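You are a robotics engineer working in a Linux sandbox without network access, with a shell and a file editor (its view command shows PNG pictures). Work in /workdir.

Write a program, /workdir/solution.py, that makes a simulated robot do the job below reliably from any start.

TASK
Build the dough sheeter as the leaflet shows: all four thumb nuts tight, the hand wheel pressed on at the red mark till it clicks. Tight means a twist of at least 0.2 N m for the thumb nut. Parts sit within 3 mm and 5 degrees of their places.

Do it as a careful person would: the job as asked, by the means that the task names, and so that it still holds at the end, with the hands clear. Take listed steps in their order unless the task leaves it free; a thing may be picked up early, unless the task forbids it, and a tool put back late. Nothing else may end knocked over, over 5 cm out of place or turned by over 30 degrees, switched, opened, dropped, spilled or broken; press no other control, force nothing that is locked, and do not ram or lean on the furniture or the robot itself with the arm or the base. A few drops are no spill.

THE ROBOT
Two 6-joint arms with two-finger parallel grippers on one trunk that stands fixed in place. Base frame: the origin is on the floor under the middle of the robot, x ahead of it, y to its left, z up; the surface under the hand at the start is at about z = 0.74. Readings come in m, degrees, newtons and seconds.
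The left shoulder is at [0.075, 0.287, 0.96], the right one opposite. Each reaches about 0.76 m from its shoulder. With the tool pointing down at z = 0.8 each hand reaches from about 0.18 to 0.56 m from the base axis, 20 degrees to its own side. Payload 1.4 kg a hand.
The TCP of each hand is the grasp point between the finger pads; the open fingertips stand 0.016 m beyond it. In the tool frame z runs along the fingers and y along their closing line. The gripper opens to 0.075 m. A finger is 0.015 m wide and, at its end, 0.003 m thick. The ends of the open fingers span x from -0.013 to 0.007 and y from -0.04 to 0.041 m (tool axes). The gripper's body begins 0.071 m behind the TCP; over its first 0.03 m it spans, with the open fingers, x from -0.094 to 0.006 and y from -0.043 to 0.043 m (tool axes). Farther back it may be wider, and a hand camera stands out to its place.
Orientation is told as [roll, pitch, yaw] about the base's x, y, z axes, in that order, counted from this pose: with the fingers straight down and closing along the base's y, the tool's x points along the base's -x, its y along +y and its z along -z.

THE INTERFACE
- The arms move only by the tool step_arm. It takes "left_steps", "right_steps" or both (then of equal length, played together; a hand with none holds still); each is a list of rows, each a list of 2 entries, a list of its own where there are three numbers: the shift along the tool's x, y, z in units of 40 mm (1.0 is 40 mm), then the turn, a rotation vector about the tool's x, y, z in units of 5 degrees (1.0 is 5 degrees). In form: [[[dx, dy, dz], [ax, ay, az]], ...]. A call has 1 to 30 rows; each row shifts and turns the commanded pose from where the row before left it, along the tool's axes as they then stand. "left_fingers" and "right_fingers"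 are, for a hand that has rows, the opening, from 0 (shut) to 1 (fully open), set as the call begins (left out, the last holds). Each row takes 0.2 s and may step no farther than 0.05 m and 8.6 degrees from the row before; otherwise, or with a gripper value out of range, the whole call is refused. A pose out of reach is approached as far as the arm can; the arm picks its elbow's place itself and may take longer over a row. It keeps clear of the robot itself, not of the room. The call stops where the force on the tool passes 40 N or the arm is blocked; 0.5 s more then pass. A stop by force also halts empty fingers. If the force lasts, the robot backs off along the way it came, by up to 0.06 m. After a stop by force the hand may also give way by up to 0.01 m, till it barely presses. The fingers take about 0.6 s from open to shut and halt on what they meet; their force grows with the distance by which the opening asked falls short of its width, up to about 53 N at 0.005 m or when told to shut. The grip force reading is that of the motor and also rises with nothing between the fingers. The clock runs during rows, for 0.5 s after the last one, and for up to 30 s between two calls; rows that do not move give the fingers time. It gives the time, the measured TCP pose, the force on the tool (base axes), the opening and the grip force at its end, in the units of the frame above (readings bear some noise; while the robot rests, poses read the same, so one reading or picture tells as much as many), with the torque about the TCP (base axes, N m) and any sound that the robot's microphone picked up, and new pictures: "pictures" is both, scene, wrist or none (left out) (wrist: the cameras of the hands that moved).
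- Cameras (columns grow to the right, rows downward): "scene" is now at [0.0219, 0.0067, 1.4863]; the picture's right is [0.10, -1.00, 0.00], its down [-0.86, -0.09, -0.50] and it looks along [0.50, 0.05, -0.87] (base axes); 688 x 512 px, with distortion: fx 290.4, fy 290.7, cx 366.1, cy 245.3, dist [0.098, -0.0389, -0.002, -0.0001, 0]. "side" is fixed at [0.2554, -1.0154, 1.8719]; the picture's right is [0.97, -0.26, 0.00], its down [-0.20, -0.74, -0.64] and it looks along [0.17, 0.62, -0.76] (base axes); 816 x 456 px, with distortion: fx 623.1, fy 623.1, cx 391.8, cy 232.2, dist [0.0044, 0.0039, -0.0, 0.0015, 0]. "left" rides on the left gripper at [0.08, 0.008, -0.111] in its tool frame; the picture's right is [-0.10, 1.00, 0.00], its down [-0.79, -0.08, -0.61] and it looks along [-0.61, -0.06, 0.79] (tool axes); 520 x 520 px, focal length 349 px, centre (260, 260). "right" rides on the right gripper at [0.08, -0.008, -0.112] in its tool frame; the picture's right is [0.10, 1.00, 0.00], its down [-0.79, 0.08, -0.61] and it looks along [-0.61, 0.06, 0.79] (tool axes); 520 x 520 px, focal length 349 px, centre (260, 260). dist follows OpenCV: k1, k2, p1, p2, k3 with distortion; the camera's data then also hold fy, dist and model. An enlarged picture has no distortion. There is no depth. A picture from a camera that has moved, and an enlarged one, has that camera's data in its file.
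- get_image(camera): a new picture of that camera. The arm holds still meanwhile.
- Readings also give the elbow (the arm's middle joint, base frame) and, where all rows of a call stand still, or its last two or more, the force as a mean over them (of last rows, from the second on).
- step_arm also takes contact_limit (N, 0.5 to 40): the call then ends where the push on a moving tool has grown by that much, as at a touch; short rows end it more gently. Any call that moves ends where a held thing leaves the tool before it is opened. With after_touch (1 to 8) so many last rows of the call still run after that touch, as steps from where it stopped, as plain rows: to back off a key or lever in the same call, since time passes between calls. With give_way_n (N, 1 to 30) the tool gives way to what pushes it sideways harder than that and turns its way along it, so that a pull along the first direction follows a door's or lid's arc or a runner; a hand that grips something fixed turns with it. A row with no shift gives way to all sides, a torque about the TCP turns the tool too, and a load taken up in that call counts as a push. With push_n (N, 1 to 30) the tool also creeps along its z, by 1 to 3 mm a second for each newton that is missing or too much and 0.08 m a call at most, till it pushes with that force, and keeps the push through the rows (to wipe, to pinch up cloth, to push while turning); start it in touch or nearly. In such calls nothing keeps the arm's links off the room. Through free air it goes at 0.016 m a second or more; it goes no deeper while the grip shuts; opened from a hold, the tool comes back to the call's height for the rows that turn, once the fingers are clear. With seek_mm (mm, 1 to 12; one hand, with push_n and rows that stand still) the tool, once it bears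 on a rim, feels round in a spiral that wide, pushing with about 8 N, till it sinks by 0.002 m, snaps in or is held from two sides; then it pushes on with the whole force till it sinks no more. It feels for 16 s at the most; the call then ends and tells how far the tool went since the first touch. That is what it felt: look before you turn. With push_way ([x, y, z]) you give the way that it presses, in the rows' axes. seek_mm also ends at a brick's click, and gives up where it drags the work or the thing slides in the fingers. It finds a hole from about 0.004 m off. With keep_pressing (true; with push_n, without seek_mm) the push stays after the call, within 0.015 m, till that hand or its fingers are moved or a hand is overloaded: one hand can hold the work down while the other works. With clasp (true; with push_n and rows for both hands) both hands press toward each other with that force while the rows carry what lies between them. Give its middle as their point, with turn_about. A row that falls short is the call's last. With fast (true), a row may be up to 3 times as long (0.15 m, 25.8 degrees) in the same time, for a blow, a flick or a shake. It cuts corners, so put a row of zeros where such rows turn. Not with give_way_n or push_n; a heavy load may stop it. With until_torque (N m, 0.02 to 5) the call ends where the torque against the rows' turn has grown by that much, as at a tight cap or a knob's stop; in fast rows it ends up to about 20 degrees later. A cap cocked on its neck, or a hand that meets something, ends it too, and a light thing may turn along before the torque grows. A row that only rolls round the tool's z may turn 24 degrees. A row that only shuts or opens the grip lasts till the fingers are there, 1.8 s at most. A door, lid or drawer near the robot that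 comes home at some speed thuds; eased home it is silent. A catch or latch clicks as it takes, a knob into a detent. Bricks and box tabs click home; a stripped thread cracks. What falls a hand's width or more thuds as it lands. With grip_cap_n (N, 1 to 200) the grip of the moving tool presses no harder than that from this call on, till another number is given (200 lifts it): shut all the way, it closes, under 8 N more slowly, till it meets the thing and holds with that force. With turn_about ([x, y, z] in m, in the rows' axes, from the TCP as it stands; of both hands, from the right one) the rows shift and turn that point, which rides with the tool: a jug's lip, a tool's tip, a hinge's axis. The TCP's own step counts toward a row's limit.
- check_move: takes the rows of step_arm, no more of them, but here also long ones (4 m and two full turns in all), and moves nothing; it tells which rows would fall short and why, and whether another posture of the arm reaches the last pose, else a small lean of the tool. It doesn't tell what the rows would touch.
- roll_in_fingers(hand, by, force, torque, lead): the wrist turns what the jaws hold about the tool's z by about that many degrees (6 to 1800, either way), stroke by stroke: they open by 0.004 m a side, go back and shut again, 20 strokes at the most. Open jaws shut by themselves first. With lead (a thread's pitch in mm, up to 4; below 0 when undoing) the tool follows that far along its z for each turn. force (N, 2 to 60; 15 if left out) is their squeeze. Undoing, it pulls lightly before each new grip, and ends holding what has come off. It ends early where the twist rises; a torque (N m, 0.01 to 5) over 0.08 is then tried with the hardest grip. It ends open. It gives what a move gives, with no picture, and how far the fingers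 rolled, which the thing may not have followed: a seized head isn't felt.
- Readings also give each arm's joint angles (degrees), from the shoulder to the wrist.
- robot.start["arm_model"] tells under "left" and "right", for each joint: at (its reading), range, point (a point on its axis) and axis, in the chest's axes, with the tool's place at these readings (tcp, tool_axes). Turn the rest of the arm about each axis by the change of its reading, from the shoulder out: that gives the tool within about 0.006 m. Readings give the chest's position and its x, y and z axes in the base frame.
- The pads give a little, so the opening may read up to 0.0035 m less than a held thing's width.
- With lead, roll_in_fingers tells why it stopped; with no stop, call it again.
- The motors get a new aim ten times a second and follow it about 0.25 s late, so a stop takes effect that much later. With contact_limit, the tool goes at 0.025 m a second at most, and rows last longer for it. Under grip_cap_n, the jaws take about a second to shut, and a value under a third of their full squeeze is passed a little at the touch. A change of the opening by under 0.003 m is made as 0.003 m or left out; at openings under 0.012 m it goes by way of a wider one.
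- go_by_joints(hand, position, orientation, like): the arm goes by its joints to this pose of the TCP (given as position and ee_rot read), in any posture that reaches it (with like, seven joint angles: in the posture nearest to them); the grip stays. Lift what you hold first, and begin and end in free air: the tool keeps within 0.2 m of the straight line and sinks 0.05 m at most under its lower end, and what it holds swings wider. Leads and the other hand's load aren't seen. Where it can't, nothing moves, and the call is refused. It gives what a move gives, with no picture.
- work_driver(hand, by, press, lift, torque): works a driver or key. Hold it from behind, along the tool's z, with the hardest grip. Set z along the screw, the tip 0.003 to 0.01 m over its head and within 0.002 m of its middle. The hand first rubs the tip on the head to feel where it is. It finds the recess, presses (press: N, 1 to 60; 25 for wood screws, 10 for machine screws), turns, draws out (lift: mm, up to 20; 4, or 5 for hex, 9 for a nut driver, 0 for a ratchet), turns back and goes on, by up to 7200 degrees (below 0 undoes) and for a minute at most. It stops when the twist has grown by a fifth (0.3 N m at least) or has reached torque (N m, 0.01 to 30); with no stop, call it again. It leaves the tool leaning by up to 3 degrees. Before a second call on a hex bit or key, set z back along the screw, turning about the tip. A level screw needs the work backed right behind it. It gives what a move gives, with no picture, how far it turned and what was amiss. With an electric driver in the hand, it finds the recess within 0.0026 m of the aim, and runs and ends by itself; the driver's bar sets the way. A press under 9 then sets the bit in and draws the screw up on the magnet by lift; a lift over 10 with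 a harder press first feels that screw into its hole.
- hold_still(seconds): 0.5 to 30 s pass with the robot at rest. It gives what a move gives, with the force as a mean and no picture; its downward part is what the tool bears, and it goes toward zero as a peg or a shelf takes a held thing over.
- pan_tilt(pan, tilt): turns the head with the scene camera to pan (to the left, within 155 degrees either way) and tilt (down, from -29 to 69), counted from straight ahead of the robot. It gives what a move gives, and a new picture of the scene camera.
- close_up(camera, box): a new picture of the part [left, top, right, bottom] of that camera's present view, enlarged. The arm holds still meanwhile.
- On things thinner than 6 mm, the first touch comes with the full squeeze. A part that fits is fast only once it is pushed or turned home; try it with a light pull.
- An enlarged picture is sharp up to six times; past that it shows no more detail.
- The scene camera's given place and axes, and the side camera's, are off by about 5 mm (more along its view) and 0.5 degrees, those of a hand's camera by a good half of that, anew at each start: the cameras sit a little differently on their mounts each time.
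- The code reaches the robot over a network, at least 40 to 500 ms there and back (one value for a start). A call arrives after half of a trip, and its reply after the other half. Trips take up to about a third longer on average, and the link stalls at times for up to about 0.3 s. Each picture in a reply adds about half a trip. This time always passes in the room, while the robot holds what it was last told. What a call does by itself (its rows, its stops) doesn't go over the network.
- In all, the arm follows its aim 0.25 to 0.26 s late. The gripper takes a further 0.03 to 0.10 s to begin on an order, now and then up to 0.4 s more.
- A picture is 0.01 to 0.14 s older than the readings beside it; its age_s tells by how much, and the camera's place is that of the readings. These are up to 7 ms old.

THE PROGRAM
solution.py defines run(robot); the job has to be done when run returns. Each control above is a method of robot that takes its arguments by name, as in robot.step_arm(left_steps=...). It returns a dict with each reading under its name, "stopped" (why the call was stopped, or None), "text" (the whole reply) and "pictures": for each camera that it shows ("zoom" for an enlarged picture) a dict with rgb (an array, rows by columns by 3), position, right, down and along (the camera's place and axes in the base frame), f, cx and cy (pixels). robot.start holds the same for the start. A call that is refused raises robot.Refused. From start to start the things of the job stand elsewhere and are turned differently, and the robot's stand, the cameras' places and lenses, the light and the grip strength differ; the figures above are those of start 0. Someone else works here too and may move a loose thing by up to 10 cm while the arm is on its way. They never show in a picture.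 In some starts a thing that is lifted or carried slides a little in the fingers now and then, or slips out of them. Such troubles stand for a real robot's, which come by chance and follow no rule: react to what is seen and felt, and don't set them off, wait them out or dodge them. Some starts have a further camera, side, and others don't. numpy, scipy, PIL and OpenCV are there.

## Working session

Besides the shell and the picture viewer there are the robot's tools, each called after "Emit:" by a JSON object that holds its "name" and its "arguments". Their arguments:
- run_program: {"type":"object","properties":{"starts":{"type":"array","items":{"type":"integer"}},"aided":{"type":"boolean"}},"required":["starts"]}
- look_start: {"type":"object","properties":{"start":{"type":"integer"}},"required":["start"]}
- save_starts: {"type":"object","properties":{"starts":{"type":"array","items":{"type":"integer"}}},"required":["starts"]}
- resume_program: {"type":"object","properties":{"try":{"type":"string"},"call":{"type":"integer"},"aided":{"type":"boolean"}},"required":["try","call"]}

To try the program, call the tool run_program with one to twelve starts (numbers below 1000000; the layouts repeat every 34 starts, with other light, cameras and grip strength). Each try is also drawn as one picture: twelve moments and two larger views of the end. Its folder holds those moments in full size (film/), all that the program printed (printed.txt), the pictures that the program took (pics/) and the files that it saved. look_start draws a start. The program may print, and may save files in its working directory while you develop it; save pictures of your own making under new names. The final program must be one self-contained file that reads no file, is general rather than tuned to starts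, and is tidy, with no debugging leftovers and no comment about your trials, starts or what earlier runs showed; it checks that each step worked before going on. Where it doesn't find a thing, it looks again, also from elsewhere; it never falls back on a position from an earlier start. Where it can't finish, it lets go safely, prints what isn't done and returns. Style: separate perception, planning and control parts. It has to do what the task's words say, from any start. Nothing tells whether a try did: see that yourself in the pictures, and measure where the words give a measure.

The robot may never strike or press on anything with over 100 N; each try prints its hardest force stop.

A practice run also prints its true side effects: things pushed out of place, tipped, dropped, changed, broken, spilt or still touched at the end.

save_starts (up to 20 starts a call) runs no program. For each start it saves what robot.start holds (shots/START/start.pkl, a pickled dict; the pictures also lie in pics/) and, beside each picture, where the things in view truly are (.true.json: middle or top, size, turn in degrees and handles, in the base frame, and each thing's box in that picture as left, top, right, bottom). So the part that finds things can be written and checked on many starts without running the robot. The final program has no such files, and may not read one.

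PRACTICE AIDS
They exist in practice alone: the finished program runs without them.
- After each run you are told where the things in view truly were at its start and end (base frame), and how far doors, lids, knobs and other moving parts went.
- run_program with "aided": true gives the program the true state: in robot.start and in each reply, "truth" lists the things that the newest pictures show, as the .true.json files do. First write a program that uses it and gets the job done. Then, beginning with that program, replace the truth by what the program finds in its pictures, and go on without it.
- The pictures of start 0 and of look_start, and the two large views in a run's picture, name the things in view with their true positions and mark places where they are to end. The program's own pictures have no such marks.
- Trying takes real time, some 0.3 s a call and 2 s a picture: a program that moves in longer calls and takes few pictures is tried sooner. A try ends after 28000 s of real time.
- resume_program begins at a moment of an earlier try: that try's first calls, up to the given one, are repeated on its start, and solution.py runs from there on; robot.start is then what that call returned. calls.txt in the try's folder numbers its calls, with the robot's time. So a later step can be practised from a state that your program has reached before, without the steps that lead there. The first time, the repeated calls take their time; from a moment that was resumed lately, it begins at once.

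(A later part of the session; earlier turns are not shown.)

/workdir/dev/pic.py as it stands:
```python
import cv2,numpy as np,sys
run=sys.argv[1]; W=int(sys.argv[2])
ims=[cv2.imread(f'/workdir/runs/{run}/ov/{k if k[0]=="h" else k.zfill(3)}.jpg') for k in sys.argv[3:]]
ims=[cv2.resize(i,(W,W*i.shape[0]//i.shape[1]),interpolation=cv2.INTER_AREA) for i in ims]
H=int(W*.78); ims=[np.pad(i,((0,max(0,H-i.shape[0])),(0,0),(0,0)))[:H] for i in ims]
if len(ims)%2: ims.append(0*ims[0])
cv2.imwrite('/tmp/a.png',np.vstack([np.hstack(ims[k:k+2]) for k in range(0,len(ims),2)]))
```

```bash
cd /workdir; awk '/COMPLETE plain/{f=1} /COMPLETE far dough/{f=0} f' runs/040_start6/log.txt | cut -c1-230 | head -120
```

```text
COMPLETE plain roller
  #78 150s(6) r n28 [73.1 -501.6 1003.0] [-0.3 -1.0 -87.0] F [0 -0 1] T [0.02 0.03 -0.02] w31.5 g0   
TAKE left plain[393 449 766] cost1.9 drop0 final1 grasp[-1 0 7][0.00 0.00 -1.00]
  #79 154s(4) l n17 [399.8 451.1 842.6] [1.0 -0.1 -2.7] F [-2 0 1] T [0.00 0.02 0.05] w53.5 g0 f=54.0  
  look28 l ok1 tool[0.5 0.2 -0.3][0.1 -0.1 0.1] focus0.88[-0.1 0.4 -0.0][0.0 0.0 -0.0] EST-TRUE[-8.4 -0.4 -0.0] ray[0.41 -0.04 -0.91] tilt90 B0.87 low: 
  #81 156s(2) l n7 [398.9 453.3 788.3] [0.8 0.3 -3.2] F [0 -1 1] T [-0.01 0.00 0.03] w53.5 g0   
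     glide [-1.2 0.8 -54.6][0.0 0.4 -0.6] left [-0.2 -1.2 -0.5][0.2 -0.1 -0.1]
  look29 l ok1 tool[0.1 -0.6 -0.2][-0.0 0.0 0.0] focus0.91[-0.0 -0.1 0.0][0.0 0.0 0.2] EST-TRUE[-8.4 -0.6 -0.0] ray[0.53 -0.07 -0.85] tilt90 B0.80 low: 
  #83 158s(2) l n5 [397.9 452.4 772.0] [1.2 0.4 -3.3] F [1 0 0] T [-0.01 0.01 0.00] w53.5 g0   
     glide [-0.3 -0.7 -16.4][0.2 -0.1 0.1] left [0.7 0.2 -0.1][-0.2 -0.1 0.2]
  #84 159s(2) l n1 [398.3 452.5 771.2] [1.1 0.5 -3.3] F [-2 0 0] T [0.02 0.01 0.01] w53.5 g0   
     glide [0.7 0.2 -0.1][-0.2 -0.1 0.2] left [0.3 0.1 0.6][-0.1 -0.3 0.2]
  #85 161s(2) l n1 [398.9 452.0 771.4] [1.0 0.3 -3.2] F [0 0 3] T [0.01 -0.02 0.00] w39.5 g56 f=0.0  
  #86 163s(3) l n7 [400.7 451.4 816.9] [1.1 0.0 -3.3] F [-0 -0 -5] T [0.02 0.02 0.00] w39.5 g56   
     glide [0.0 0.0 50.0][0.0 0.0 0.0] left [-1.7 0.4 4.6][-0.1 0.3 0.1]
  look30 l ok1 tool[0.6 0.7 -1.1][0.2 -0.1 0.2] grip0.87[0.0 -0.0 0.1][0.0 0.7 0.2] EST-TRUE[-8.1 -1.9 0.1] ray[0.59 -0.06 -0.81] tilt90 B0.88 low: 
LOWER_ONTO left plain roller cost1.9 drop0 final1 grasp[-1 0 7][0.00 0.00 -1.00]
  #88 170s(9) l n30 [403.8 183.4 894.3] [10.0 -1.5 90.1] F [-0 1 -4] T [0.00 0.00 -0.01] w39.5 g56   
     head [-0.3 -0.1 -0.2][0.1 0.0 -0.4] free [-0.8 -0.3 0.6] along -1.0 share 0.70 hand B0.90 c-0.3
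  look31 l ok2 tool[-0.2 0.4 -0.0][0.2 -0.2 -0.3] grip0.73[0.0 -0.0 -0.5][0.0 0.0 0.1] EST-TRUE[-10.3 -3.3 0.7] ray[-0.11 0.60 -0.79] tilt88 B0.90 low: 
  #91 174s(3) l n9 [402.4 179.6 821.1] [9.8 -0.6 90.7] F [-2 -0 -4] T [0.03 0.02 0.01] w39.5 g57   
     glide [-0.4 -3.0 -72.7][-1.0 0.0 0.6] left [1.4 0.5 0.1][-0.1 0.2 0.0]
     head [-0.1 0.0 -0.0][-0.0 0.0 0.0] free [-0.7 -0.2 1.2] along -1.4 share 0.83 hand B0.85 c-0.3
  look32 l ok2 tool[0.2 0.1 0.1][-0.0 -0.1 0.2] grip0.85[0.0 0.0 -0.1][0.0 -0.4 0.0] EST-TRUE[-9.9 -2.8 0.0] ray[-0.12 0.58 -0.81] tilt89 B0.88 low: 
  #94 176s(2) l n1 [404.0 179.8 817.4] [10.1 -0.4 90.7] F [-1 -0 -3] T [-0.03 0.00 0.04] w39.5 g56   
     glide [1.1 0.5 -4.0][-0.5 0.2 -0.1] left [-0.5 0.3 -0.4][-0.3 -0.1 -0.2]
  #95 177s(1) l n1 [402.8 180.9 816.2] [10.1 0.1 90.8] F [1 0 -6] T [-0.02 0.01 0.01] w39.5 g56   
     glide [-0.5 0.3 -0.4][-0.3 -0.1 -0.2] left [0.8 -0.7 0.8][0.2 -0.0 -0.3]
  #96 178s(1) l n1 [404.8 179.6 817.4] [9.9 0.2 90.4] F [-1 -0 -5] T [0.00 -0.03 0.01] w39.5 g55   
     glide [0.8 -0.7 0.8][0.2 -0.0 -0.3] left [-1.2 0.6 -0.4][0.3 0.2 0.1]
     head [-0.1 -0.1 -0.1][-0.0 0.0 -0.0] free [-1.0 -0.3 1.5] along -1.8 share 0.85 hand B0.83 c-0.4
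  look33 l ok2 tool[-0.2 -0.2 -0.0][-0.1 -0.0 -0.0] grip0.85[0.0 -0.0 0.0][0.0 -0.1 -0.0] EST-TRUE[-9.7 -3.2 0.3] ray[-0.12 0.57 -0.81] tilt90 B0.87 low: 
  #99 180s(1) l n1 [403.6 179.7 817.0] [10.2 -0.1 90.5] F [2 -0 -5] T [-0.01 0.04 0.00] w39.5 g57   
     glide [-1.1 0.9 -0.3][0.3 0.2 0.1] left [0.1 0.8 0.1][0.0 -0.2 0.0]
  #100 180s(2) l n1 [403.5 180.6 816.8] [10.3 -0.1 90.6] F [1 0 -5] T [-0.02 0.02 0.00] w39.5 g57   
     glide [0.1 0.8 0.1][0.0 -0.2 0.0] left [0.2 -0.1 0.2][0.0 -0.3 -0.1]
     head [-0.1 -0.1 -0.0][-0.0 0.0 -0.0] free [-0.7 -0.3 1.2] along -1.4 share 0.87 hand B0.85 c-0.4
  look34 l ok2 tool[0.1 -0.2 -0.2][-0.0 -0.0 -0.0] grip0.87[0.0 0.0 -0.0][0.0 0.0 0.0] EST-TRUE[-9.9 -2.5 0.5] ray[-0.12 0.57 -0.81] tilt90 B0.87 low: blo0.42
  #103 183s(3) l n5 [402.1 180.8 804.9] [10.1 -0.4 90.6] F [1 -1 1] T [0.36 0.05 0.01] w39.5 g56 contact_limit=15  
     glide [0.2 0.2 -14.5][0.1 -0.2 0.0] left [1.7 -0.1 -2.7][-0.2 -0.1 0.0]
     head [-0.1 -0.9 -0.3][0.1 -0.2 -1.1] free [-1.2 -0.1 1.8] along -2.1 share 0.81 hand B0.84 c-0.3
  look35 l ok2 tool[0.0 -1.1 0.3][0.0 -0.3 -1.1] grip0.73[0.2 -0.1 0.1][-0.0 -0.7 0.4] EST-TRUE[-10.3 -3.4 -0.1] ray[-0.10 0.58 -0.81] tilt87 B0.87 low: 
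     head [0.4 -0.0 0.2][-0.1 0.0 0.8] free [-0.6 -0.1 2.1] along -2.1 share 0.91 hand B0.70 c-0.3
  look36 l ok2 tool[0.5 0.2 -0.1][0.3 0.1 1.2] grip0.85[-0.0 0.0 -0.0][0.0 -2.4 -0.6] EST-TRUE[-9.9 -3.2 -0.2] ray[-0.12 0.58 -0.81] tilt87 B0.87 low: 
  #108 186s(3) l n4 [402.2 181.9 802.7] [10.5 3.1 91.3] F [-1 -0 -1] T [0.29 0.00 0.03] w39.5 g56   
     glide [1.1 1.2 -0.8][-3.6 0.0 0.2] left [1.1 0.2 1.3][-0.1 -0.4 -0.4]
  #109 187s(1) l n1 [402.6 182.3 803.0] [10.3 3.1 91.1] F [-1 -2 -2] T [0.20 -0.04 0.22] w39.5 g56   
     glide [1.1 0.2 1.3][-0.1 -0.4 -0.4] left [0.7 -0.2 1.0][-0.0 -0.2 -0.3]
  #110 188s(1) l n1 [404.1 181.6 804.2] [10.1 3.2 91.0] F [-2 0 -4] T [0.06 0.03 0.07] w39.5 g55   
     glide [0.7 -0.2 1.0][-0.0 -0.2 -0.3] left [-0.8 0.5 -0.3][0.0 0.0 -0.2]
     head [-0.1 -0.2 -0.1][0.0 -0.0 -0.1] free [-0.9 -0.5 1.6] along -1.9 share 0.91 hand B0.86 c-0.3
  look37 l ok2 tool[-0.7 0.2 -0.0][-0.1 0.1 -0.2] grip0.89[-0.0 -0.2 1.0][0.0 -4.8 -0.1] EST-TRUE[-9.6 -3.7 0.2] ray[-0.12 0.52 -0.84] tilt85 B0.87 low: 
  #113 191s(3) l n5 [404.2 180.7 806.3] [9.9 7.7 90.9] F [-0 -6 4] T [1.33 -0.33 0.02] w39.5 g56   
     glide [-0.2 1.0 0.8][-4.6 -0.3 0.8] left [-0.3 2.0 -1.5][0.0 0.0 0.9]
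  #114 192s(2) l n1 [405.2 180.2 807.4] [9.3 8.3 91.2] F [1 -7 7] T [1.71 -0.26 -0.13] w39.5 g56   
     glide [-0.3 2.0 -1.5][0.0 0.0 0.9] left [-1.3 2.5 -2.6][0.6 0.6 0.5]
  #115 193s(2) l n1 [405.1 180.7 806.9] [9.6 8.2 91.5] F [0 -9 9] T [1.93 -0.29 -0.17] w39.5 g56   
     glide [-1.3 2.5 -2.6][0.6 0.6 0.5] left [-1.2 2.0 -2.1][0.5 0.3 0.2]
     head [0.1 0.2 0.1][0.2 -0.3 -0.8] free [-0.7 -0.1 1.5] along -1.6 share 0.85 hand B0.87 c-0.3
  look38 l ok2 tool[0.1 -1.4 1.2][-0.1 -0.4 -1.0] grip0.82[-0.0 -0.0 0.5][-0.0 -1.0 0.2] EST-TRUE[-9.4 -2.8 -0.2] ray[-0.10 0.44 -0.89] tilt88 B0.87 low: 
  #118 194s(2) l n1 [405.9 181.2 807.0] [9.5 9.0 92.1] F [1 -17 15] T [3.57 -0.29 -0.52] w39.5 g56   
     glide [-1.2 3.6 -2.8][-0.3 0.7 1.6] left [-2.0 3.0 -3.0][0.5 0.9 0.9]
  #119 195s(2) l n1 [404.3 182.2 805.8] [9.5 8.8 92.1] F [1 -19 20] T [4.13 -0.31 -0.67] w39.5 g56   
     glide [-2.0 3.0 -3.0][0.5 0.9 0.9] left [-0.4 2.0 -1.7][0.3 0.8 0.9]
  #120 196s(2) l n1 [403.7 182.7 805.3] [10.4 8.8 92.8] F [0 -22 23] T [4.94 -0.48 -0.78] w39.5 g56   
     glide [-0.4 2.0 -1.7][0.3 0.8 0.9] left [0.2 1.5 -1.2][0.3 -0.1 0.3]
     head [0.3 0.1 0.2][0.1 -0.2 -0.5] free [-0.5 0.0 1.6] along -1.5 share 0.84 hand B0.88 c-0.2
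  look39 l ok2 tool[1.9 -2.6 2.7][-0.1 -0.7 -0.4] grip0.81[-0.0 -0.0 0.2][0.0 -0.5 -0.1] EST-TRUE[-9.9 -2.4 -0.3] ray[-0.11 0.43 -0.90] tilt89 B0.88 low: 
  #123 198s(3) l n1 [406.1 179.9 808.0] [9.4 9.1 92.0] F [-0 -7 12] T [2.05 -0.28 -0.14] w39.5 g56  stopped in row 1 (left hand): the force on the tool passed its limit at 40 N (the readings are from after the stop); the commanded
     glide [-1.7 4.1 -3.7][-0.1 0.6 0.7] left [-4.0 6.8 -6.4][0.2 1.6 1.3]
SETBACK in lower_onto the hand met something
WITHDRAW
LAY_ASIDE left
  #124 201s(4) l n7 [405.8 185.8 849.6] [10.1 8.2 92.5] F [1 -0 -5] T [-0.08 -0.05 -0.04] w39.5 g56   {'stops so far': '1, the hardest at 40 N'}
     glide [0.0 0.0 50.0][0.0 0.0 0.0] left [1.3 -6.0 9.1][-0.9 -0.9 -0.4]
  #125 202s(2) l n1 [407.1 182.3 859.0] [9.1 8.3 92.3] F [1 -1 -5] T [0.03 -0.03 -0.02] w39.5 g56   {'stops so far': '1, the hardest at 40 N'}
     glide [1.3 -6.0 9.1][-0.9 -0.9 -0.4] left [0.1 -2.6 -0.1][-0.8 0.0 -0.4]
PUT_DOWN left 
  #126 209s(9) l n30 [396.3 448.7 822.4] [-0.9 8.8 -2.1] F [-2 -0 -5] T [0.03 -0.02 -0.02] w39.5 g56   {'stops so far': '1, the hardest at 40 N'}
  #127 210s(1) l n2 [400.1 449.8 799.2] [-1.0 8.8 -2.1] F [0 -0 -4] T [-0.01 0.02 0.00] w39.5 g56   {'stops so far': '1, the hardest at 40 N'}
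  look40 l ok1 tool[-0.3 0.5 -1.6][-0.0 0.0 0.2] grip0.78[0.1 0.3 -0.5][-0.1 -0.4 -0.2] EST-TRUE[-7.9 -2.3 0.9] ray[0.45 -0.08 -0.89] tilt88 B0.72 low: blo0.47
  #129 212s(2) l n4 [399.3 452.1 778.0] [0.2 10.0 -2.9] F [1 -0 -3] T [0.00 -0.03 0.03] w39.5 g56 contact_limit=20  {'stops so far': '1, the hardest at 40 N'}
     glide [-1.3 2.5 -20.9][1.5 1.2 -1.4] left [-0.5 0.4 0.3][0.2 0.1 -0.4]
  look41 l ok1 tool[-0.5 0.2 -0.5][-0.1 0.0 0.1] grip0.80[-0.0 0.1 0.2][0.0 -0.4 -0.0] EST-TRUE[-8.4 -1.8 0.0] ray[0.43 -0.07 -0.90] tilt89 B0.73 low: 
  #131 214s(2) l n4 [398.5 451.7 773.9] [0.4 10.6 -3.3] F [-1 -0 -3] T [-0.01 -0.01 -0.01] w39.5 g56 contact_limit=15  {'stops so far': '1, the hardest at 40 N'}
     glide [0.1 0.1 -5.0][0.3 0.4 -0.5] left [0.9 0.6 -0.9][0.1 -0.2 -0.1]
  #132 215s(1) l n1 [395.7 451.1 775.0] [0.4 11.2 -3.5] F [-1 -0 -1] T [-0.01 -0.01 0.01] w55.5 g0 f=55.0  {'stops so far': '1, the hardest at 40 N'}
  #133 217s(1) l n7 [394.8 450.0 825.0] [0.2 11.6 -3.6] F [0 1 -0] T [-0.01 -0.03 0.02] w55.5 g0   {'stops so far': '1, the hardest at 40 N'}
     glide [0.0 0.0 50.0][0.0 0.0 0.0] left [1.3 0.9 0.0][0.2 -0.5 0.1]
  #134 221s(3) l n17 [71.5 499.7 1004.0] [0.4 -1.2 86.7] F [-1 0 -1] T [0.03 -0.03 0.03] w55.5 g0   {'stops so far': '1, the hardest at 40 N'}
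SURVEY plain roller
WORLD missing {} [('lea', 'l', '[662 272 744]'), ('bas', 'l', '[395 182 740]'), ('gua', 'l', '[517 639 740]'), ('dri', 'l', '[391 371 766]'), ('pla', 'l', '[392 449 766]'), ('boa', 'l', '[553 236 740]'), ('boa', 'l', '[538 19 740]
TAKE left plain[392 449 766] cost2.8 drop0 final1 grasp[-3 0 9][0.50 0.00 -0.87]
  #143 230s(4) l n17 [394.9 454.2 846.9] [2.5 -30.0 -3.2] F [1 1 0] T [0.01 -0.02 0.02] w55.5 g0 f=54.0  {'stops so far': '1, the hardest at 40 N'}
  look42 l ok1 tool[-0.8 0.1 0.2][0.1 0.1 0.1] focus0.88[0.2 -0.1 -0.0][-0.0 0.0 -0.3] EST-TRUE[-9.1 -1.3 -0.0] ray[0.70 -0.06 -0.71] tilt90 B0.84 low: 
  #145 233s(1) l n7 [397.5 451.3 789.8] [2.5 -29.7 -4.0] F [-0 0 1] T [-0.03 0.00 -0.03] w55.5 g0   {'stops so far': '1, the hardest at 40 N'}
     glide [1.8 -2.4 -56.6][-0.2 0.3 -0.8] left [-0.8 0.9 0.1][-0.2 -0.0 0.0]
  look43 l ok1 tool[-0.1 0.2 0.3][0.0 0.0 0.1] focus0.89[0.1 -0.4 -0.1][-0.0 -0.0 0.0] EST-TRUE[-9.1 -1.7 -0.1] ray[0.85 -0.07 -0.52] tilt90 B0.19 low: 
  #147 235s(1) l n5 [396.9 451.0 773.2] [2.0 -29.7 -4.0] F [-0 -0 0] T [0.02 0.03 -0.02] w55.5 g0   {'stops so far': '1, the hardest at 40 N'}
     glide [-0.7 0.3 -16.3][-0.2 -0.0 -0.0] left [-0.1 0.7 0.2][0.2 -0.1 0.2]
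  #148 236s(1) l n1 [396.0 452.0 772.1] [1.9 -29.6 -3.9] F [-0 -1 0] T [0.03 0.02 0.00] w55.5 g0   {'stops so far': '1, the hardest at 40 N'}
     glide [-0.1 0.7 0.2][0.2 -0.1 0.2] left [0.8 -0.2 1.3][0.3 -0.2 0.2]
  #149 236s(1) l n1 [397.4 452.0 773.6] [2.5 -29.8 -3.8] F [-0 0 -1] T [-0.03 -0.02 0.02] w55.5 g0   {'stops so far': '1, the hardest at 40 N'}
     glide [0.8 -0.2 1.3][0.3 -0.2 0.2] left [-0.6 -0.3 -0.2][-0.2 0.1 -0.2]
  #150 238s(2) l n1 [397.1 451.8 773.9] [2.3 -29.6 -3.7] F [-2 -1 0] T [0.01 -0.12 -0.04] w39.5 g56 f=0.0  {'stops so far': '1, the hardest at 40 N'}
  #151 240s(2) l n7 [391.1 449.2 819.5] [1.6 -28.2 -3.2] F [-0 1 -5] T [0.04 -0.05 0.02] w39.5 g55   {'stops so far': '1, the hardest at 40 N'}
     glide [0.0 0.0 50.0][0.0 0.0 0.0] left [6.0 2.3 4.8][0.5 -1.4 -0.1]
  look44 l ok1 tool[-0.9 -0.4 -1.1][-0.0 0.2 0.1] grip0.76[-0.7 -0.0 -0.8][0.0 0.2 -0.0] EST-TRUE[-8.9 -1.4 -0.1] ray[0.89 -0.07 -0.46] tilt92 B0.87 low: 
LOWER_ONTO left plain roller cost2.8 drop0 final1 grasp[-3 0 9][0.50 0.00 -0.87]
  #153 248s(6) l n30 [405.0 188.7 894.0] [2.7 -28.1 -90.6] F [-3 0 -4] T [0.01 0.01 -0.01] w39.5 g56   {'stops so far': '1, the hardest at 40 N'}
     head [0.7 -1.8 -0.1][-0.3 -0.1 -0.1] free [0.0 -2.1 0.9] along -1.3 share 0.62 hand B0.83 c0.1
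  look45 l ok2 tool[0.1 -2.2 0.1][-0.3 -0.0 -0.2] grip0.72[0.1 0.0 0.1][0.0 -0.1 0.0] EST-TRUE[-6.9 -3.0 -1.2] ray[-0.00 -0.89 -0.45] tilt92 B0.84 low: 
  #156 251s(3) l n8 [405.4 184.9 824.6] [2.1 -29.1 -89.8] F [0 -0 -3] T [0.03 0.00 0.00] w39.5 g56   {'stops so far': '1, the hardest at 40 N'}
     glide [-0.8 -2.1 -69.9][-1.3 0.9 0.6] left [-0.7 1.3 -0.9][-0.3 0.4 0.1]
     head [0.5 -0.6 0.1][-0.1 -0.1 -0.0] free [-0.3 -0.9 1.7] along -1.8 share 0.86 hand B0.84 c0.1
  look46 l ok2 tool[0.5 -0.0 0.4][0.1 -0.1 0.1] grip0.83[-0.2 -0.1 -0.1][0.0 -0.1 -0.0] EST-TRUE[-7.5 -3.7 0.5] ray[0.00 -0.90 -0.43] tilt91 B0.86 low: 
  #159 253s(2) l n1 [404.7 185.9 818.9] [1.5 -29.6 -89.2] F [-1 -0 -5] T [0.02 0.02 0.02] w39.5 g56   {'stops so far': '1, the hardest at 40 N'}
     glide [-1.1 1.4 -5.5][-0.3 0.5 0.0] left [-0.4 0.4 0.2][0.2 -0.0 -0.3]
     head [0.4 -0.9 -0.0][-0.1 -0.0 -0.0] free [-0.7 -1.3 2.1] along -2.4 share 0.84 hand B0.86 c0.1
  look47 l ok2 tool[0.0 -0.6 -0.4][-0.0 0.1 -0.1] grip0.82[-0.1 -0.0 0.1][0.0 -0.0 0.0] EST-TRUE[-6.3 -3.5 -0.7] ray[0.00 -0.90 -0.43] tilt90 B0.86 low: blo0.18
```

```bash
cd /workdir; grep -n -E "look(1[0-9]|2[0-7]|4[5-9]|5[0-3]) " runs/040_start6/log.txt | cut -c1-170; cd dev; export OMP_NUM_THREADS=1 PYTHONPATH=.:$PYTHONPATH; python3 pic.py 040_start6 760 h034 34 h035 35
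```

```text
44:  look10 l ok1 tool[0.5 0.5 0.1][0.1 -0.1 0.1] grip0.82[0.0 0.0 -0.1][0.0 0.0 -0.0] EST-TRUE[-8.5 -1.7 -0.8] ray[0.48 -0.03 -0.88] B0.86 low: 
47:  look11 l ok1 tool[-0.0 0.2 -0.1][-0.0 0.0 0.0] grip0.77[-0.0 0.0 0.1][0.0 -0.0 -0.0] EST-TRUE[-8.4 -1.3 -0.8] ray[0.48 -0.03 -0.88] B0.79 low: 
50:  look12 l ok1 tool[0.2 -0.2 -0.1][-0.0 -0.1 -0.0] grip0.77[-0.0 0.0 -0.1][0.0 -0.1 -0.0] EST-TRUE[-8.7 -0.8 -0.2] ray[0.48 -0.03 -0.88] B0.84 low: 
55:  look13 l ok1 tool[-0.2 -0.4 -0.2][-0.1 0.0 -0.1] EST-TRUE[-9.1 -0.4 0.0] ray[0.32 -0.03 -0.95] last0.85 B0.86 low: 
63:  look14 r ok1 tool[-12.1 -1.0 -2.8][-2.3 4.7 3.2] EST-TRUE[-9.1 -0.4 0.0] ray[0.14 0.87 -0.47] last-1.00 B0.89 low: 
64:  look15 r ok1 tool[-0.3 -2.1 0.4][-0.2 0.2 0.0] EST-TRUE[-9.1 -0.4 0.0] ray[-0.05 0.86 -0.51] last0.77 B0.87 low: dri0.48
65:  look16 r ok1 tool[-2.0 1.9 -0.8][0.3 0.5 0.4] EST-TRUE[-9.1 -0.4 0.0] ray[0.02 0.89 -0.45] last-1.00 B0.00 low: 
68:  look17 r ok1 tool[1.6 1.1 -0.8][0.1 -0.1 -0.1] focus0.82[-0.4 -0.5 -0.0][0.0 0.0 -0.4] EST-TRUE[-11.1 -0.7 -0.0] ray[-0.05 -0.61 -0.79] B0.00 low: 
71:  look18 r ok1 tool[1.0 0.4 -0.4][-0.0 0.0 0.0] focus0.84[-0.1 -0.3 -0.0][-0.0 0.0 0.2] EST-TRUE[-11.1 -1.0 -0.0] ray[-0.08 -0.74 -0.67] B0.00 low: 
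77:  look19 r ok1 tool[-0.0 -0.1 0.1][-0.0 0.0 -0.0] grip0.81[0.2 0.1 -0.1][0.1 -0.5 -0.8] EST-TRUE[-10.5 -0.6 0.6] ray[-0.06 -0.79 -0.61] B0.00 low: 
80:  look20 r ok1 tool[0.9 -1.8 -0.8][-0.1 0.2 0.2] grip0.82[0.3 -0.0 -0.1][-0.0 0.1 -0.1] EST-TRUE[-8.4 -1.0 -1.5] ray[0.78 0.07 -0.62] tilt1 B0.81 low: 
87:  look21 r ok1 tool[0.4 -0.4 -0.0][-0.0 -0.0 -0.1] grip0.82[-0.0 -0.0 -0.0][0.0 0.0 0.0] EST-TRUE[-8.3 -0.6 -0.5] ray[0.79 0.08 -0.61] B0.80 low: 
90:  look22 r ok1 tool[0.4 -0.4 -0.1][-0.0 -0.0 -0.1] grip0.82[0.0 -0.0 -0.0][0.0 0.0 0.0] EST-TRUE[-8.5 -0.7 -0.5] ray[0.78 0.08 -0.62] B0.82 low: 
93:  look23 r ok1 tool[0.3 -0.2 0.1][0.0 -0.0 -0.0] grip0.81[-0.0 0.0 -0.0][0.0 -0.0 0.0] EST-TRUE[-9.0 -0.1 -0.6] ray[0.78 0.08 -0.62] B0.82 low: 
96:  look24 r ok1 tool[-0.1 -0.1 -0.2][-0.0 0.0 0.0] grip0.81[0.0 -0.0 -0.1][0.0 -0.0 0.0] EST-TRUE[-8.7 -1.3 -0.8] ray[0.78 0.07 -0.62] tilt1 B0.80 low: 
99:  look25 r ok1 tool[0.1 0.5 0.0][0.0 -0.0 0.0] grip0.77[0.1 -0.1 0.0][0.1 0.0 0.1] EST-TRUE[-8.2 -0.8 -1.3] ray[0.78 0.07 -0.62] B0.76 low: 
102:  look26 r ok1 tool[0.0 0.4 0.0][0.0 -0.0 -0.0] grip0.79[0.0 -0.1 -0.2][0.1 -0.0 0.1] EST-TRUE[-8.3 -1.0 -1.3] ray[0.78 0.08 -0.62] B0.78 low: 
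107:  look27 r ok1 tool[-0.3 0.1 -0.3][-0.0 0.0 0.0] EST-TRUE[-8.4 -0.2 0.0] ray[0.58 0.06 -0.81] last0.89 B0.81 low: 
220:  look45 l ok2 tool[0.1 -2.2 0.1][-0.3 -0.0 -0.2] grip0.72[0.1 0.0 0.1][0.0 -0.1 0.0] EST-TRUE[-6.9 -3.0 -1.2] ray[-0.00 -0.89 -0.45] tilt92 B0.84 low: 
224:  look46 l ok2 tool[0.5 -0.0 0.4][0.1 -0.1 0.1] grip0.83[-0.2 -0.1 -0.1][0.0 -0.1 -0.0] EST-TRUE[-7.5 -3.7 0.5] ray[0.00 -0.90 -0.43] tilt91 B0.86 low: 
228:  look47 l ok2 tool[0.0 -0.6 -0.4][-0.0 0.1 -0.1] grip0.82[-0.1 -0.0 0.1][0.0 -0.0 0.0] EST-TRUE[-6.3 -3.5 -0.7] ray[0.00 -0.90 -0.43] tilt90 B0.86 low: blo0.18
236:  look48 l ok2 tool[-0.2 -0.1 -0.2][-0.0 0.1 0.0] grip0.85[-0.0 -0.0 -0.0][-0.0 -0.0 -0.0] EST-TRUE[-6.6 -3.6 -0.3] ray[0.00 -0.90 -0.43] tilt90 B0.86 low: blo0.19
240:  look49 l ok2 tool[0.4 0.3 0.5][0.1 -0.2 -0.0] grip0.82[0.2 0.1 -0.3][-0.1 3.0 -0.1] EST-TRUE[-7.0 -3.1 0.0] ray[0.00 -0.90 -0.43] tilt93 B0.87 low: 
246:  look50 l ok2 tool[-0.0 1.6 -0.4][0.2 0.1 0.3] grip0.83[-1.0 -0.0 0.6][0.0 0.2 0.0] EST-TRUE[-6.8 -3.8 0.5] ray[0.01 -0.90 -0.43] tilt93 B0.86 low: 
252:  look51 l ok2 tool[-0.1 -0.3 0.0][-0.1 0.1 -0.1] grip0.86[-0.0 -0.1 0.1][0.0 -0.0 0.0] EST-TRUE[-6.8 -3.0 -0.1] ray[-0.00 -0.92 -0.38] tilt90 B0.87 low: 
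256:  look52 l ok2 tool[0.1 0.1 -0.0][0.0 -0.0 -0.0] grip0.82[-0.1 -0.0 0.1][0.0 -0.0 0.0] EST-TRUE[-6.9 -3.1 -0.4] ray[-0.00 -0.93 -0.38] tilt90 B0.88 low: whe0.49 blo0.
258:  look53 l ok2 tool[0.1 0.0 0.0][-0.0 0.0 0.0] grip0.83[-0.0 -0.0 -0.0][0.0 -0.0 0.0] EST-TRUE[-6.8 -3.1 -0.4] ray[-0.00 -0.93 -0.38] tilt90 B0.87 low: whe0.50 blo0.4
```

View /tmp/a.png

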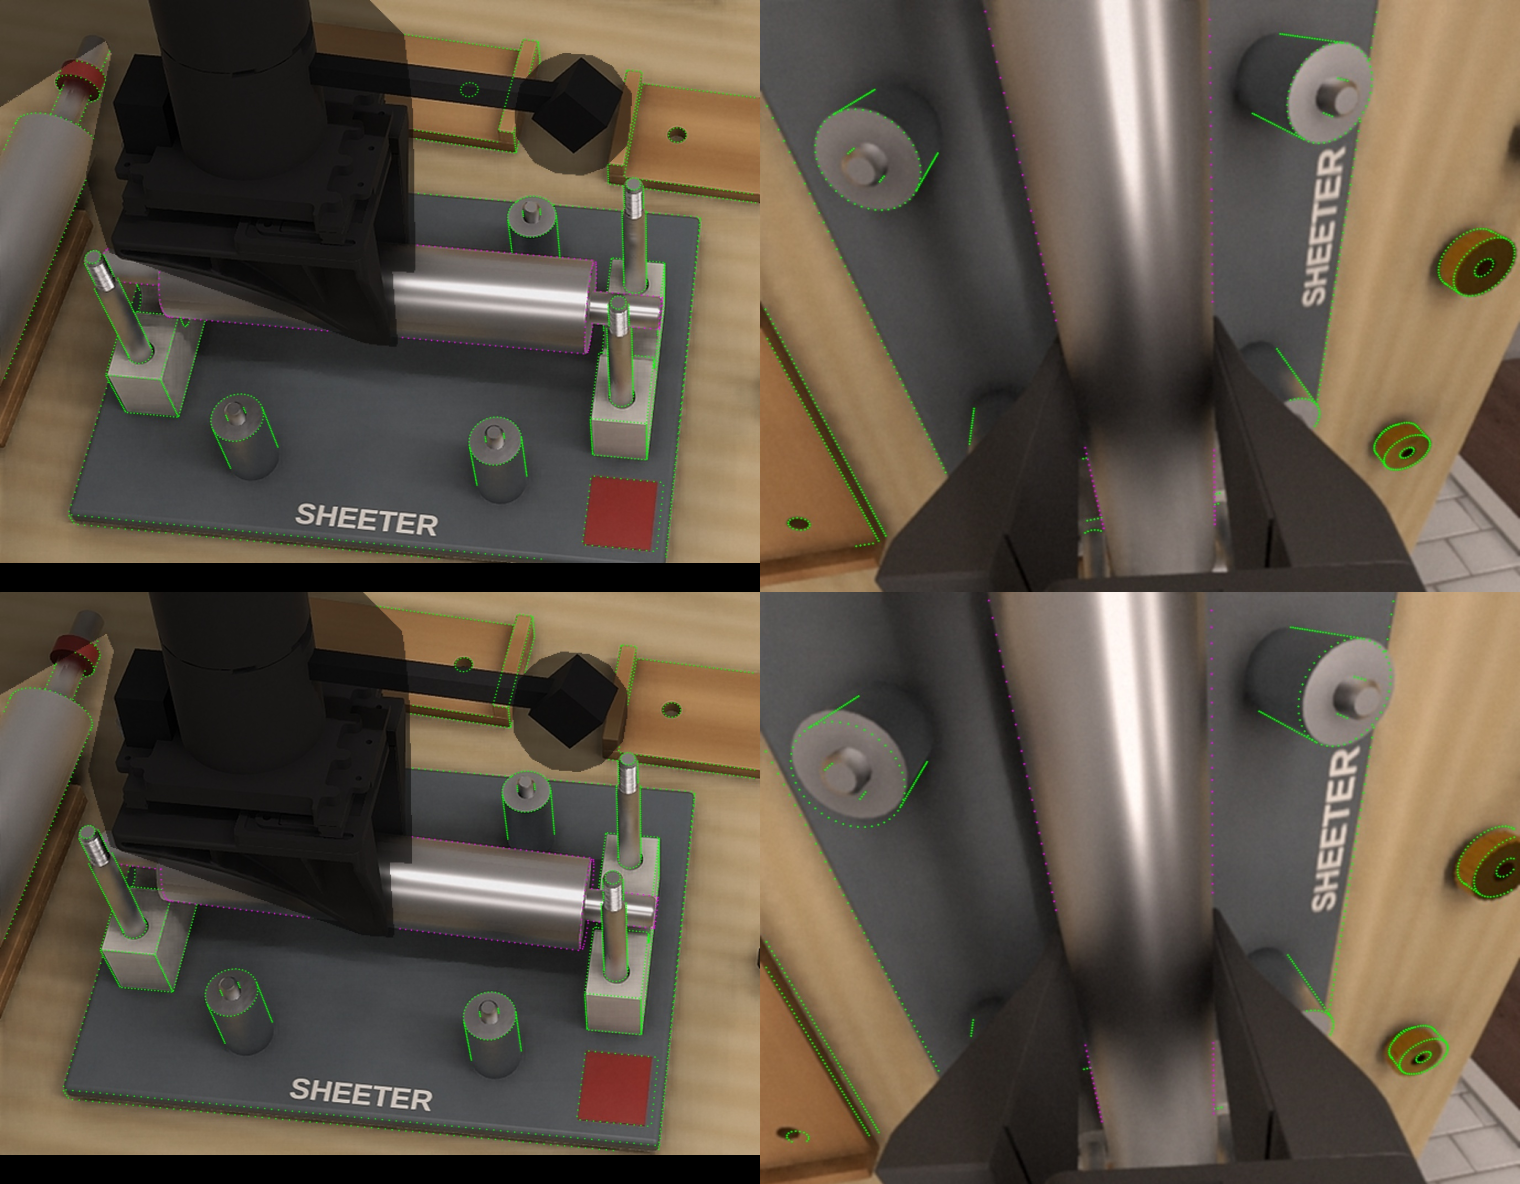

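```bash
cd /workdir; python3 - <<'E'
import cv2,numpy as np
ims=[]
for k in ('h034','h048'):
    im=cv2.imread(f'runs/040_start6/ov/{k}.jpg'); print(im.shape); H,W=im.shape[:2]
    ims.append(np.hstack([cv2.resize(im[int(H*.3):int(H*.85),a:a+int(W*.3)],None,fx=1.8,fy=1.8,interpolation=cv2.INTER_CUBIC) for a in (int(W*.08),int(W*.66))]))
cv2.imwrite('/tmp/a.png',np.vstack(ims))
E
grep -n -A32 "LOWER_ONTO left plain roller cost2.8" runs/040_start6/log.txt | tail -3 | cut -c1-100; awk '/COMPLETE plain/{f=1} /COMPLETE far dough/{f=0} f' runs/040_start6/log.txt | tail -42 | cut -c1-190
```

```text
(1020, 1376, 3)
(1020, 1376, 3)
247-  #174 266s(2) l n4 [404.5 185.8 819.8] [1.7 -32.5 -89.9] F [-1 0 -4] T [0.00 -0.02 0.00] w39.5 
248-     glide [-1.8 -1.6 0.2][-3.4 0.5 -0.4] left [-0.3 -0.9 -0.7][-0.3 -0.1 -0.1]
249-  #175 267s(1) l n1 [404.4 185.1 819.1] [1.8 -32.5 -89.8] F [-0 -0 -3] T [0.04 0.02 -0.02] w39.5
  look48 l ok2 tool[-0.2 -0.1 -0.2][-0.0 0.1 0.0] grip0.85[-0.0 -0.0 -0.0][-0.0 -0.0 -0.0] EST-TRUE[-6.6 -3.6 -0.3] ray[0.00 -0.90 -0.43] tilt90 B0.86 low: blo0.19
  #167 260s(2) l n5 [406.7 186.6 807.0] [2.4 -29.6 -89.8] F [-0 -1 1] T [0.39 0.02 -0.01] w39.5 g56 contact_limit=15  {'stops so far': '1, the hardest at 40 N'}
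     glide [-0.2 -0.7 -14.7][0.1 -0.2 -0.1] left [-2.1 0.3 -2.4][0.2 0.5 -0.0]
     head [0.6 -0.3 0.2][-0.1 -0.1 -0.1] free [-0.8 -1.3 2.8] along -3.0 share 0.87 hand B0.80 c0.1
  look49 l ok2 tool[0.4 0.3 0.5][0.1 -0.2 -0.0] grip0.82[0.2 0.1 -0.3][-0.1 3.0 -0.1] EST-TRUE[-7.0 -3.1 0.0] ray[0.00 -0.90 -0.43] tilt93 B0.87 low: 
  #170 262s(2) l n4 [404.0 187.1 815.9] [2.0 -29.5 -89.7] F [-0 0 -6] T [-0.01 -0.03 0.00] w39.5 g56   {'stops so far': '1, the hardest at 40 N'}
     glide [0.0 0.0 12.0][0.0 0.0 0.0] left [2.7 -0.5 3.1][-0.1 -0.4 0.1]
  #171 263s(1) l n1 [406.0 186.4 819.0] [2.4 -29.5 -89.9] F [1 -1 -5] T [0.02 0.00 -0.02] w39.5 g56   {'stops so far': '1, the hardest at 40 N'}
     glide [2.7 -0.5 3.1][-0.1 -0.4 0.1] left [0.8 0.2 0.0][-0.1 -0.0 0.1]
     head [0.3 0.7 0.3][0.0 0.0 0.2] free [-0.5 0.6 1.8] along -1.6 share 0.87 hand B0.81 c0.1
  look50 l ok2 tool[-0.0 1.6 -0.4][0.2 0.1 0.3] grip0.83[-1.0 -0.0 0.6][0.0 0.2 0.0] EST-TRUE[-6.8 -3.8 0.5] ray[0.01 -0.90 -0.43] tilt93 B0.86 low: 
  #174 266s(2) l n4 [404.5 185.8 819.8] [1.7 -32.5 -89.9] F [-1 0 -4] T [0.00 -0.02 0.00] w39.5 g56   {'stops so far': '1, the hardest at 40 N'}
     glide [-1.8 -1.6 0.2][-3.4 0.5 -0.4] left [-0.3 -0.9 -0.7][-0.3 -0.1 -0.1]
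  #175 267s(1) l n1 [404.4 185.1 819.1] [1.8 -32.5 -89.8] F [-0 -0 -3] T [0.04 0.02 -0.02] w39.5 g56   {'stops so far': '1, the hardest at 40 N'}
     glide [-0.3 -0.9 -0.7][-0.3 -0.1 -0.1] left [-0.1 -0.2 -0.0][-0.3 -0.0 -0.2]
     head [0.2 -0.1 0.1][-0.1 0.0 0.1] free [-0.7 -0.3 1.8] along -1.9 share 0.87 hand B0.81 c0.0
  look51 l ok2 tool[-0.1 -0.3 0.0][-0.1 0.1 -0.1] grip0.86[-0.0 -0.1 0.1][0.0 -0.0 0.0] EST-TRUE[-6.8 -3.0 -0.1] ray[-0.00 -0.92 -0.38] tilt90 B0.87 low: 
  #178 270s(2) l n5 [405.2 184.9 804.6] [2.0 -32.6 -90.1] F [-1 -0 -4] T [0.04 0.00 0.03] w39.5 g56 contact_limit=15  {'stops so far': '1, the hardest at 40 N'}
     glide [0.1 0.2 -14.9][-0.2 -0.1 -0.1] left [-0.7 0.3 -0.6][-0.1 0.1 0.1]
     head [0.2 0.0 0.1][-0.0 0.0 0.1] free [-0.4 -0.1 1.3] along -1.3 share 0.84 hand B0.86 c0.0
  look52 l ok2 tool[0.1 0.1 -0.0][0.0 -0.0 -0.0] grip0.82[-0.1 -0.0 0.1][0.0 -0.0 0.0] EST-TRUE[-6.9 -3.1 -0.4] ray[-0.00 -0.93 -0.38] tilt90 B0.88 low: whe0.49 blo0.33
     head [0.2 0.0 0.1][-0.1 0.0 0.1] free [-0.4 -0.1 1.2] along -1.3 share 0.83 hand B0.85 c0.0
  look53 l ok2 tool[0.1 0.0 0.0][-0.0 0.0 0.0] grip0.83[-0.0 -0.0 -0.0][0.0 -0.0 0.0] EST-TRUE[-6.8 -3.1 -0.4] ray[-0.00 -0.93 -0.38] tilt90 B0.87 low: whe0.50 blo0.40
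  #183 273s(2) l n1 [403.5 185.1 804.4] [1.9 -32.6 -89.8] F [1 0 -4] T [-0.01 0.01 -0.02] w39.5 g56   {'stops so far': '1, the hardest at 40 N'}
     glide [-0.9 0.3 1.4][-0.0 0.1 0.1] left [0.9 0.1 1.6][-0.0 -0.0 -0.1]
  #184 274s(1) l n1 [404.0 185.2 805.2] [1.9 -32.6 -89.8] F [0 1 -5] T [0.06 0.02 0.03] w39.5 g57   {'stops so far': '1, the hardest at 40 N'}
     glide [0.9 0.1 1.6][-0.0 -0.0 -0.1] left [0.4 0.0 0.8][-0.0 -0.0 -0.1]
     head [0.2 -0.1 0.1][-0.1 0.0 0.1] free [-0.4 -0.2 1.1] along -1.2 share 0.81 hand B0.84 c-0.0
  look54 l ok2 tool[-0.3 -0.1 -0.2][0.0 0.1 -0.0] grip0.83[0.0 0.0 -0.0][-0.0 0.0 -0.0] EST-TRUE[-7.4 -2.9 0.0] ray[-0.00 -0.93 -0.38] tilt90 B0.88 low: 
  #187 276s(1) l n1 [404.8 185.5 806.5] [1.9 -32.6 -89.8] F [-1 0 -5] T [0.04 -0.04 0.02] w39.5 g56   {'stops so far': '1, the hardest at 40 N'}
     glide [0.7 0.1 1.0][-0.0 -0.1 -0.1] left [-0.1 -0.2 -0.3][-0.0 -0.1 -0.1]
     head [0.4 -0.1 0.2][-0.1 -0.0 0.1] free [-0.4 -0.2 1.7] along -1.7 share 0.83 hand B0.84 c-0.1
  look55 l ok2 tool[0.1 -0.0 -0.1][-0.0 0.0 0.0] grip0.84[0.0 -0.0 0.0][0.0 0.0 0.0] EST-TRUE[-7.4 -2.7 0.2] ray[-0.00 -0.93 -0.38] tilt90 B0.87 low: whe0.48 blo0.29
  #190 279s(2) l n6 [405.7 184.9 788.9] [2.2 -32.6 -90.2] F [-0 -0 -3] T [-0.01 0.02 0.02] w39.5 g56 contact_limit=15  {'stops so far': '1, the hardest at 40 N'}
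     glide [-0.2 -0.2 -19.2][-0.0 -0.1 -0.1] left [-1.1 0.4 -1.8][-0.0 0.2 0.2]
     head [0.2 0.1 0.1][-0.0 0.0 0.1] free [-0.4 -0.1 1.3] along -1.3 share 0.83 hand B0.87 c-0.1
  look56 l ok2 tool[0.0 0.0 0.0][0.0 -0.0 0.0] grip0.84[-0.0 0.0 -0.0][-0.0 -0.0 -0.0] EST-TRUE[-7.5 -3.2 -0.2] ray[-0.00 -0.93 -0.38] tilt90 B0.90 low: whe0.47 blo0.20
  #193 281s(2) l n1 [407.7 181.7 790.7] [2.8 -33.9 -90.7] F [-0 1 0] T [0.04 0.06 0.01] w48.5 g0 f=48.0  {'stops so far': '1, the hardest at 40 N'}
  #194 284s(1) l n7 [407.3 182.6 840.7] [3.0 -33.9 -90.8] F [-0 -0 -1] T [0.00 0.00 0.02] w48.5 g0   {'stops so far': '1, the hardest at 40 N'}
     glide [0.0 0.0 50.0][0.0 0.0 0.0] left [0.3 -0.7 0.0][0.0 0.2 -0.0]
  look57 l ok1 tool[-0.4 -0.6 0.3][0.0 -0.0 -0.2] focus0.94[0.1 0.1 0.0][-0.2 -0.0 -0.1] EST-TRUE[-8.7 -1.2 0.0] ray[-0.02 -0.78 -0.63] tilt90 B0.88 low: blo0.33
CHECKPOINT 3 call 195
```

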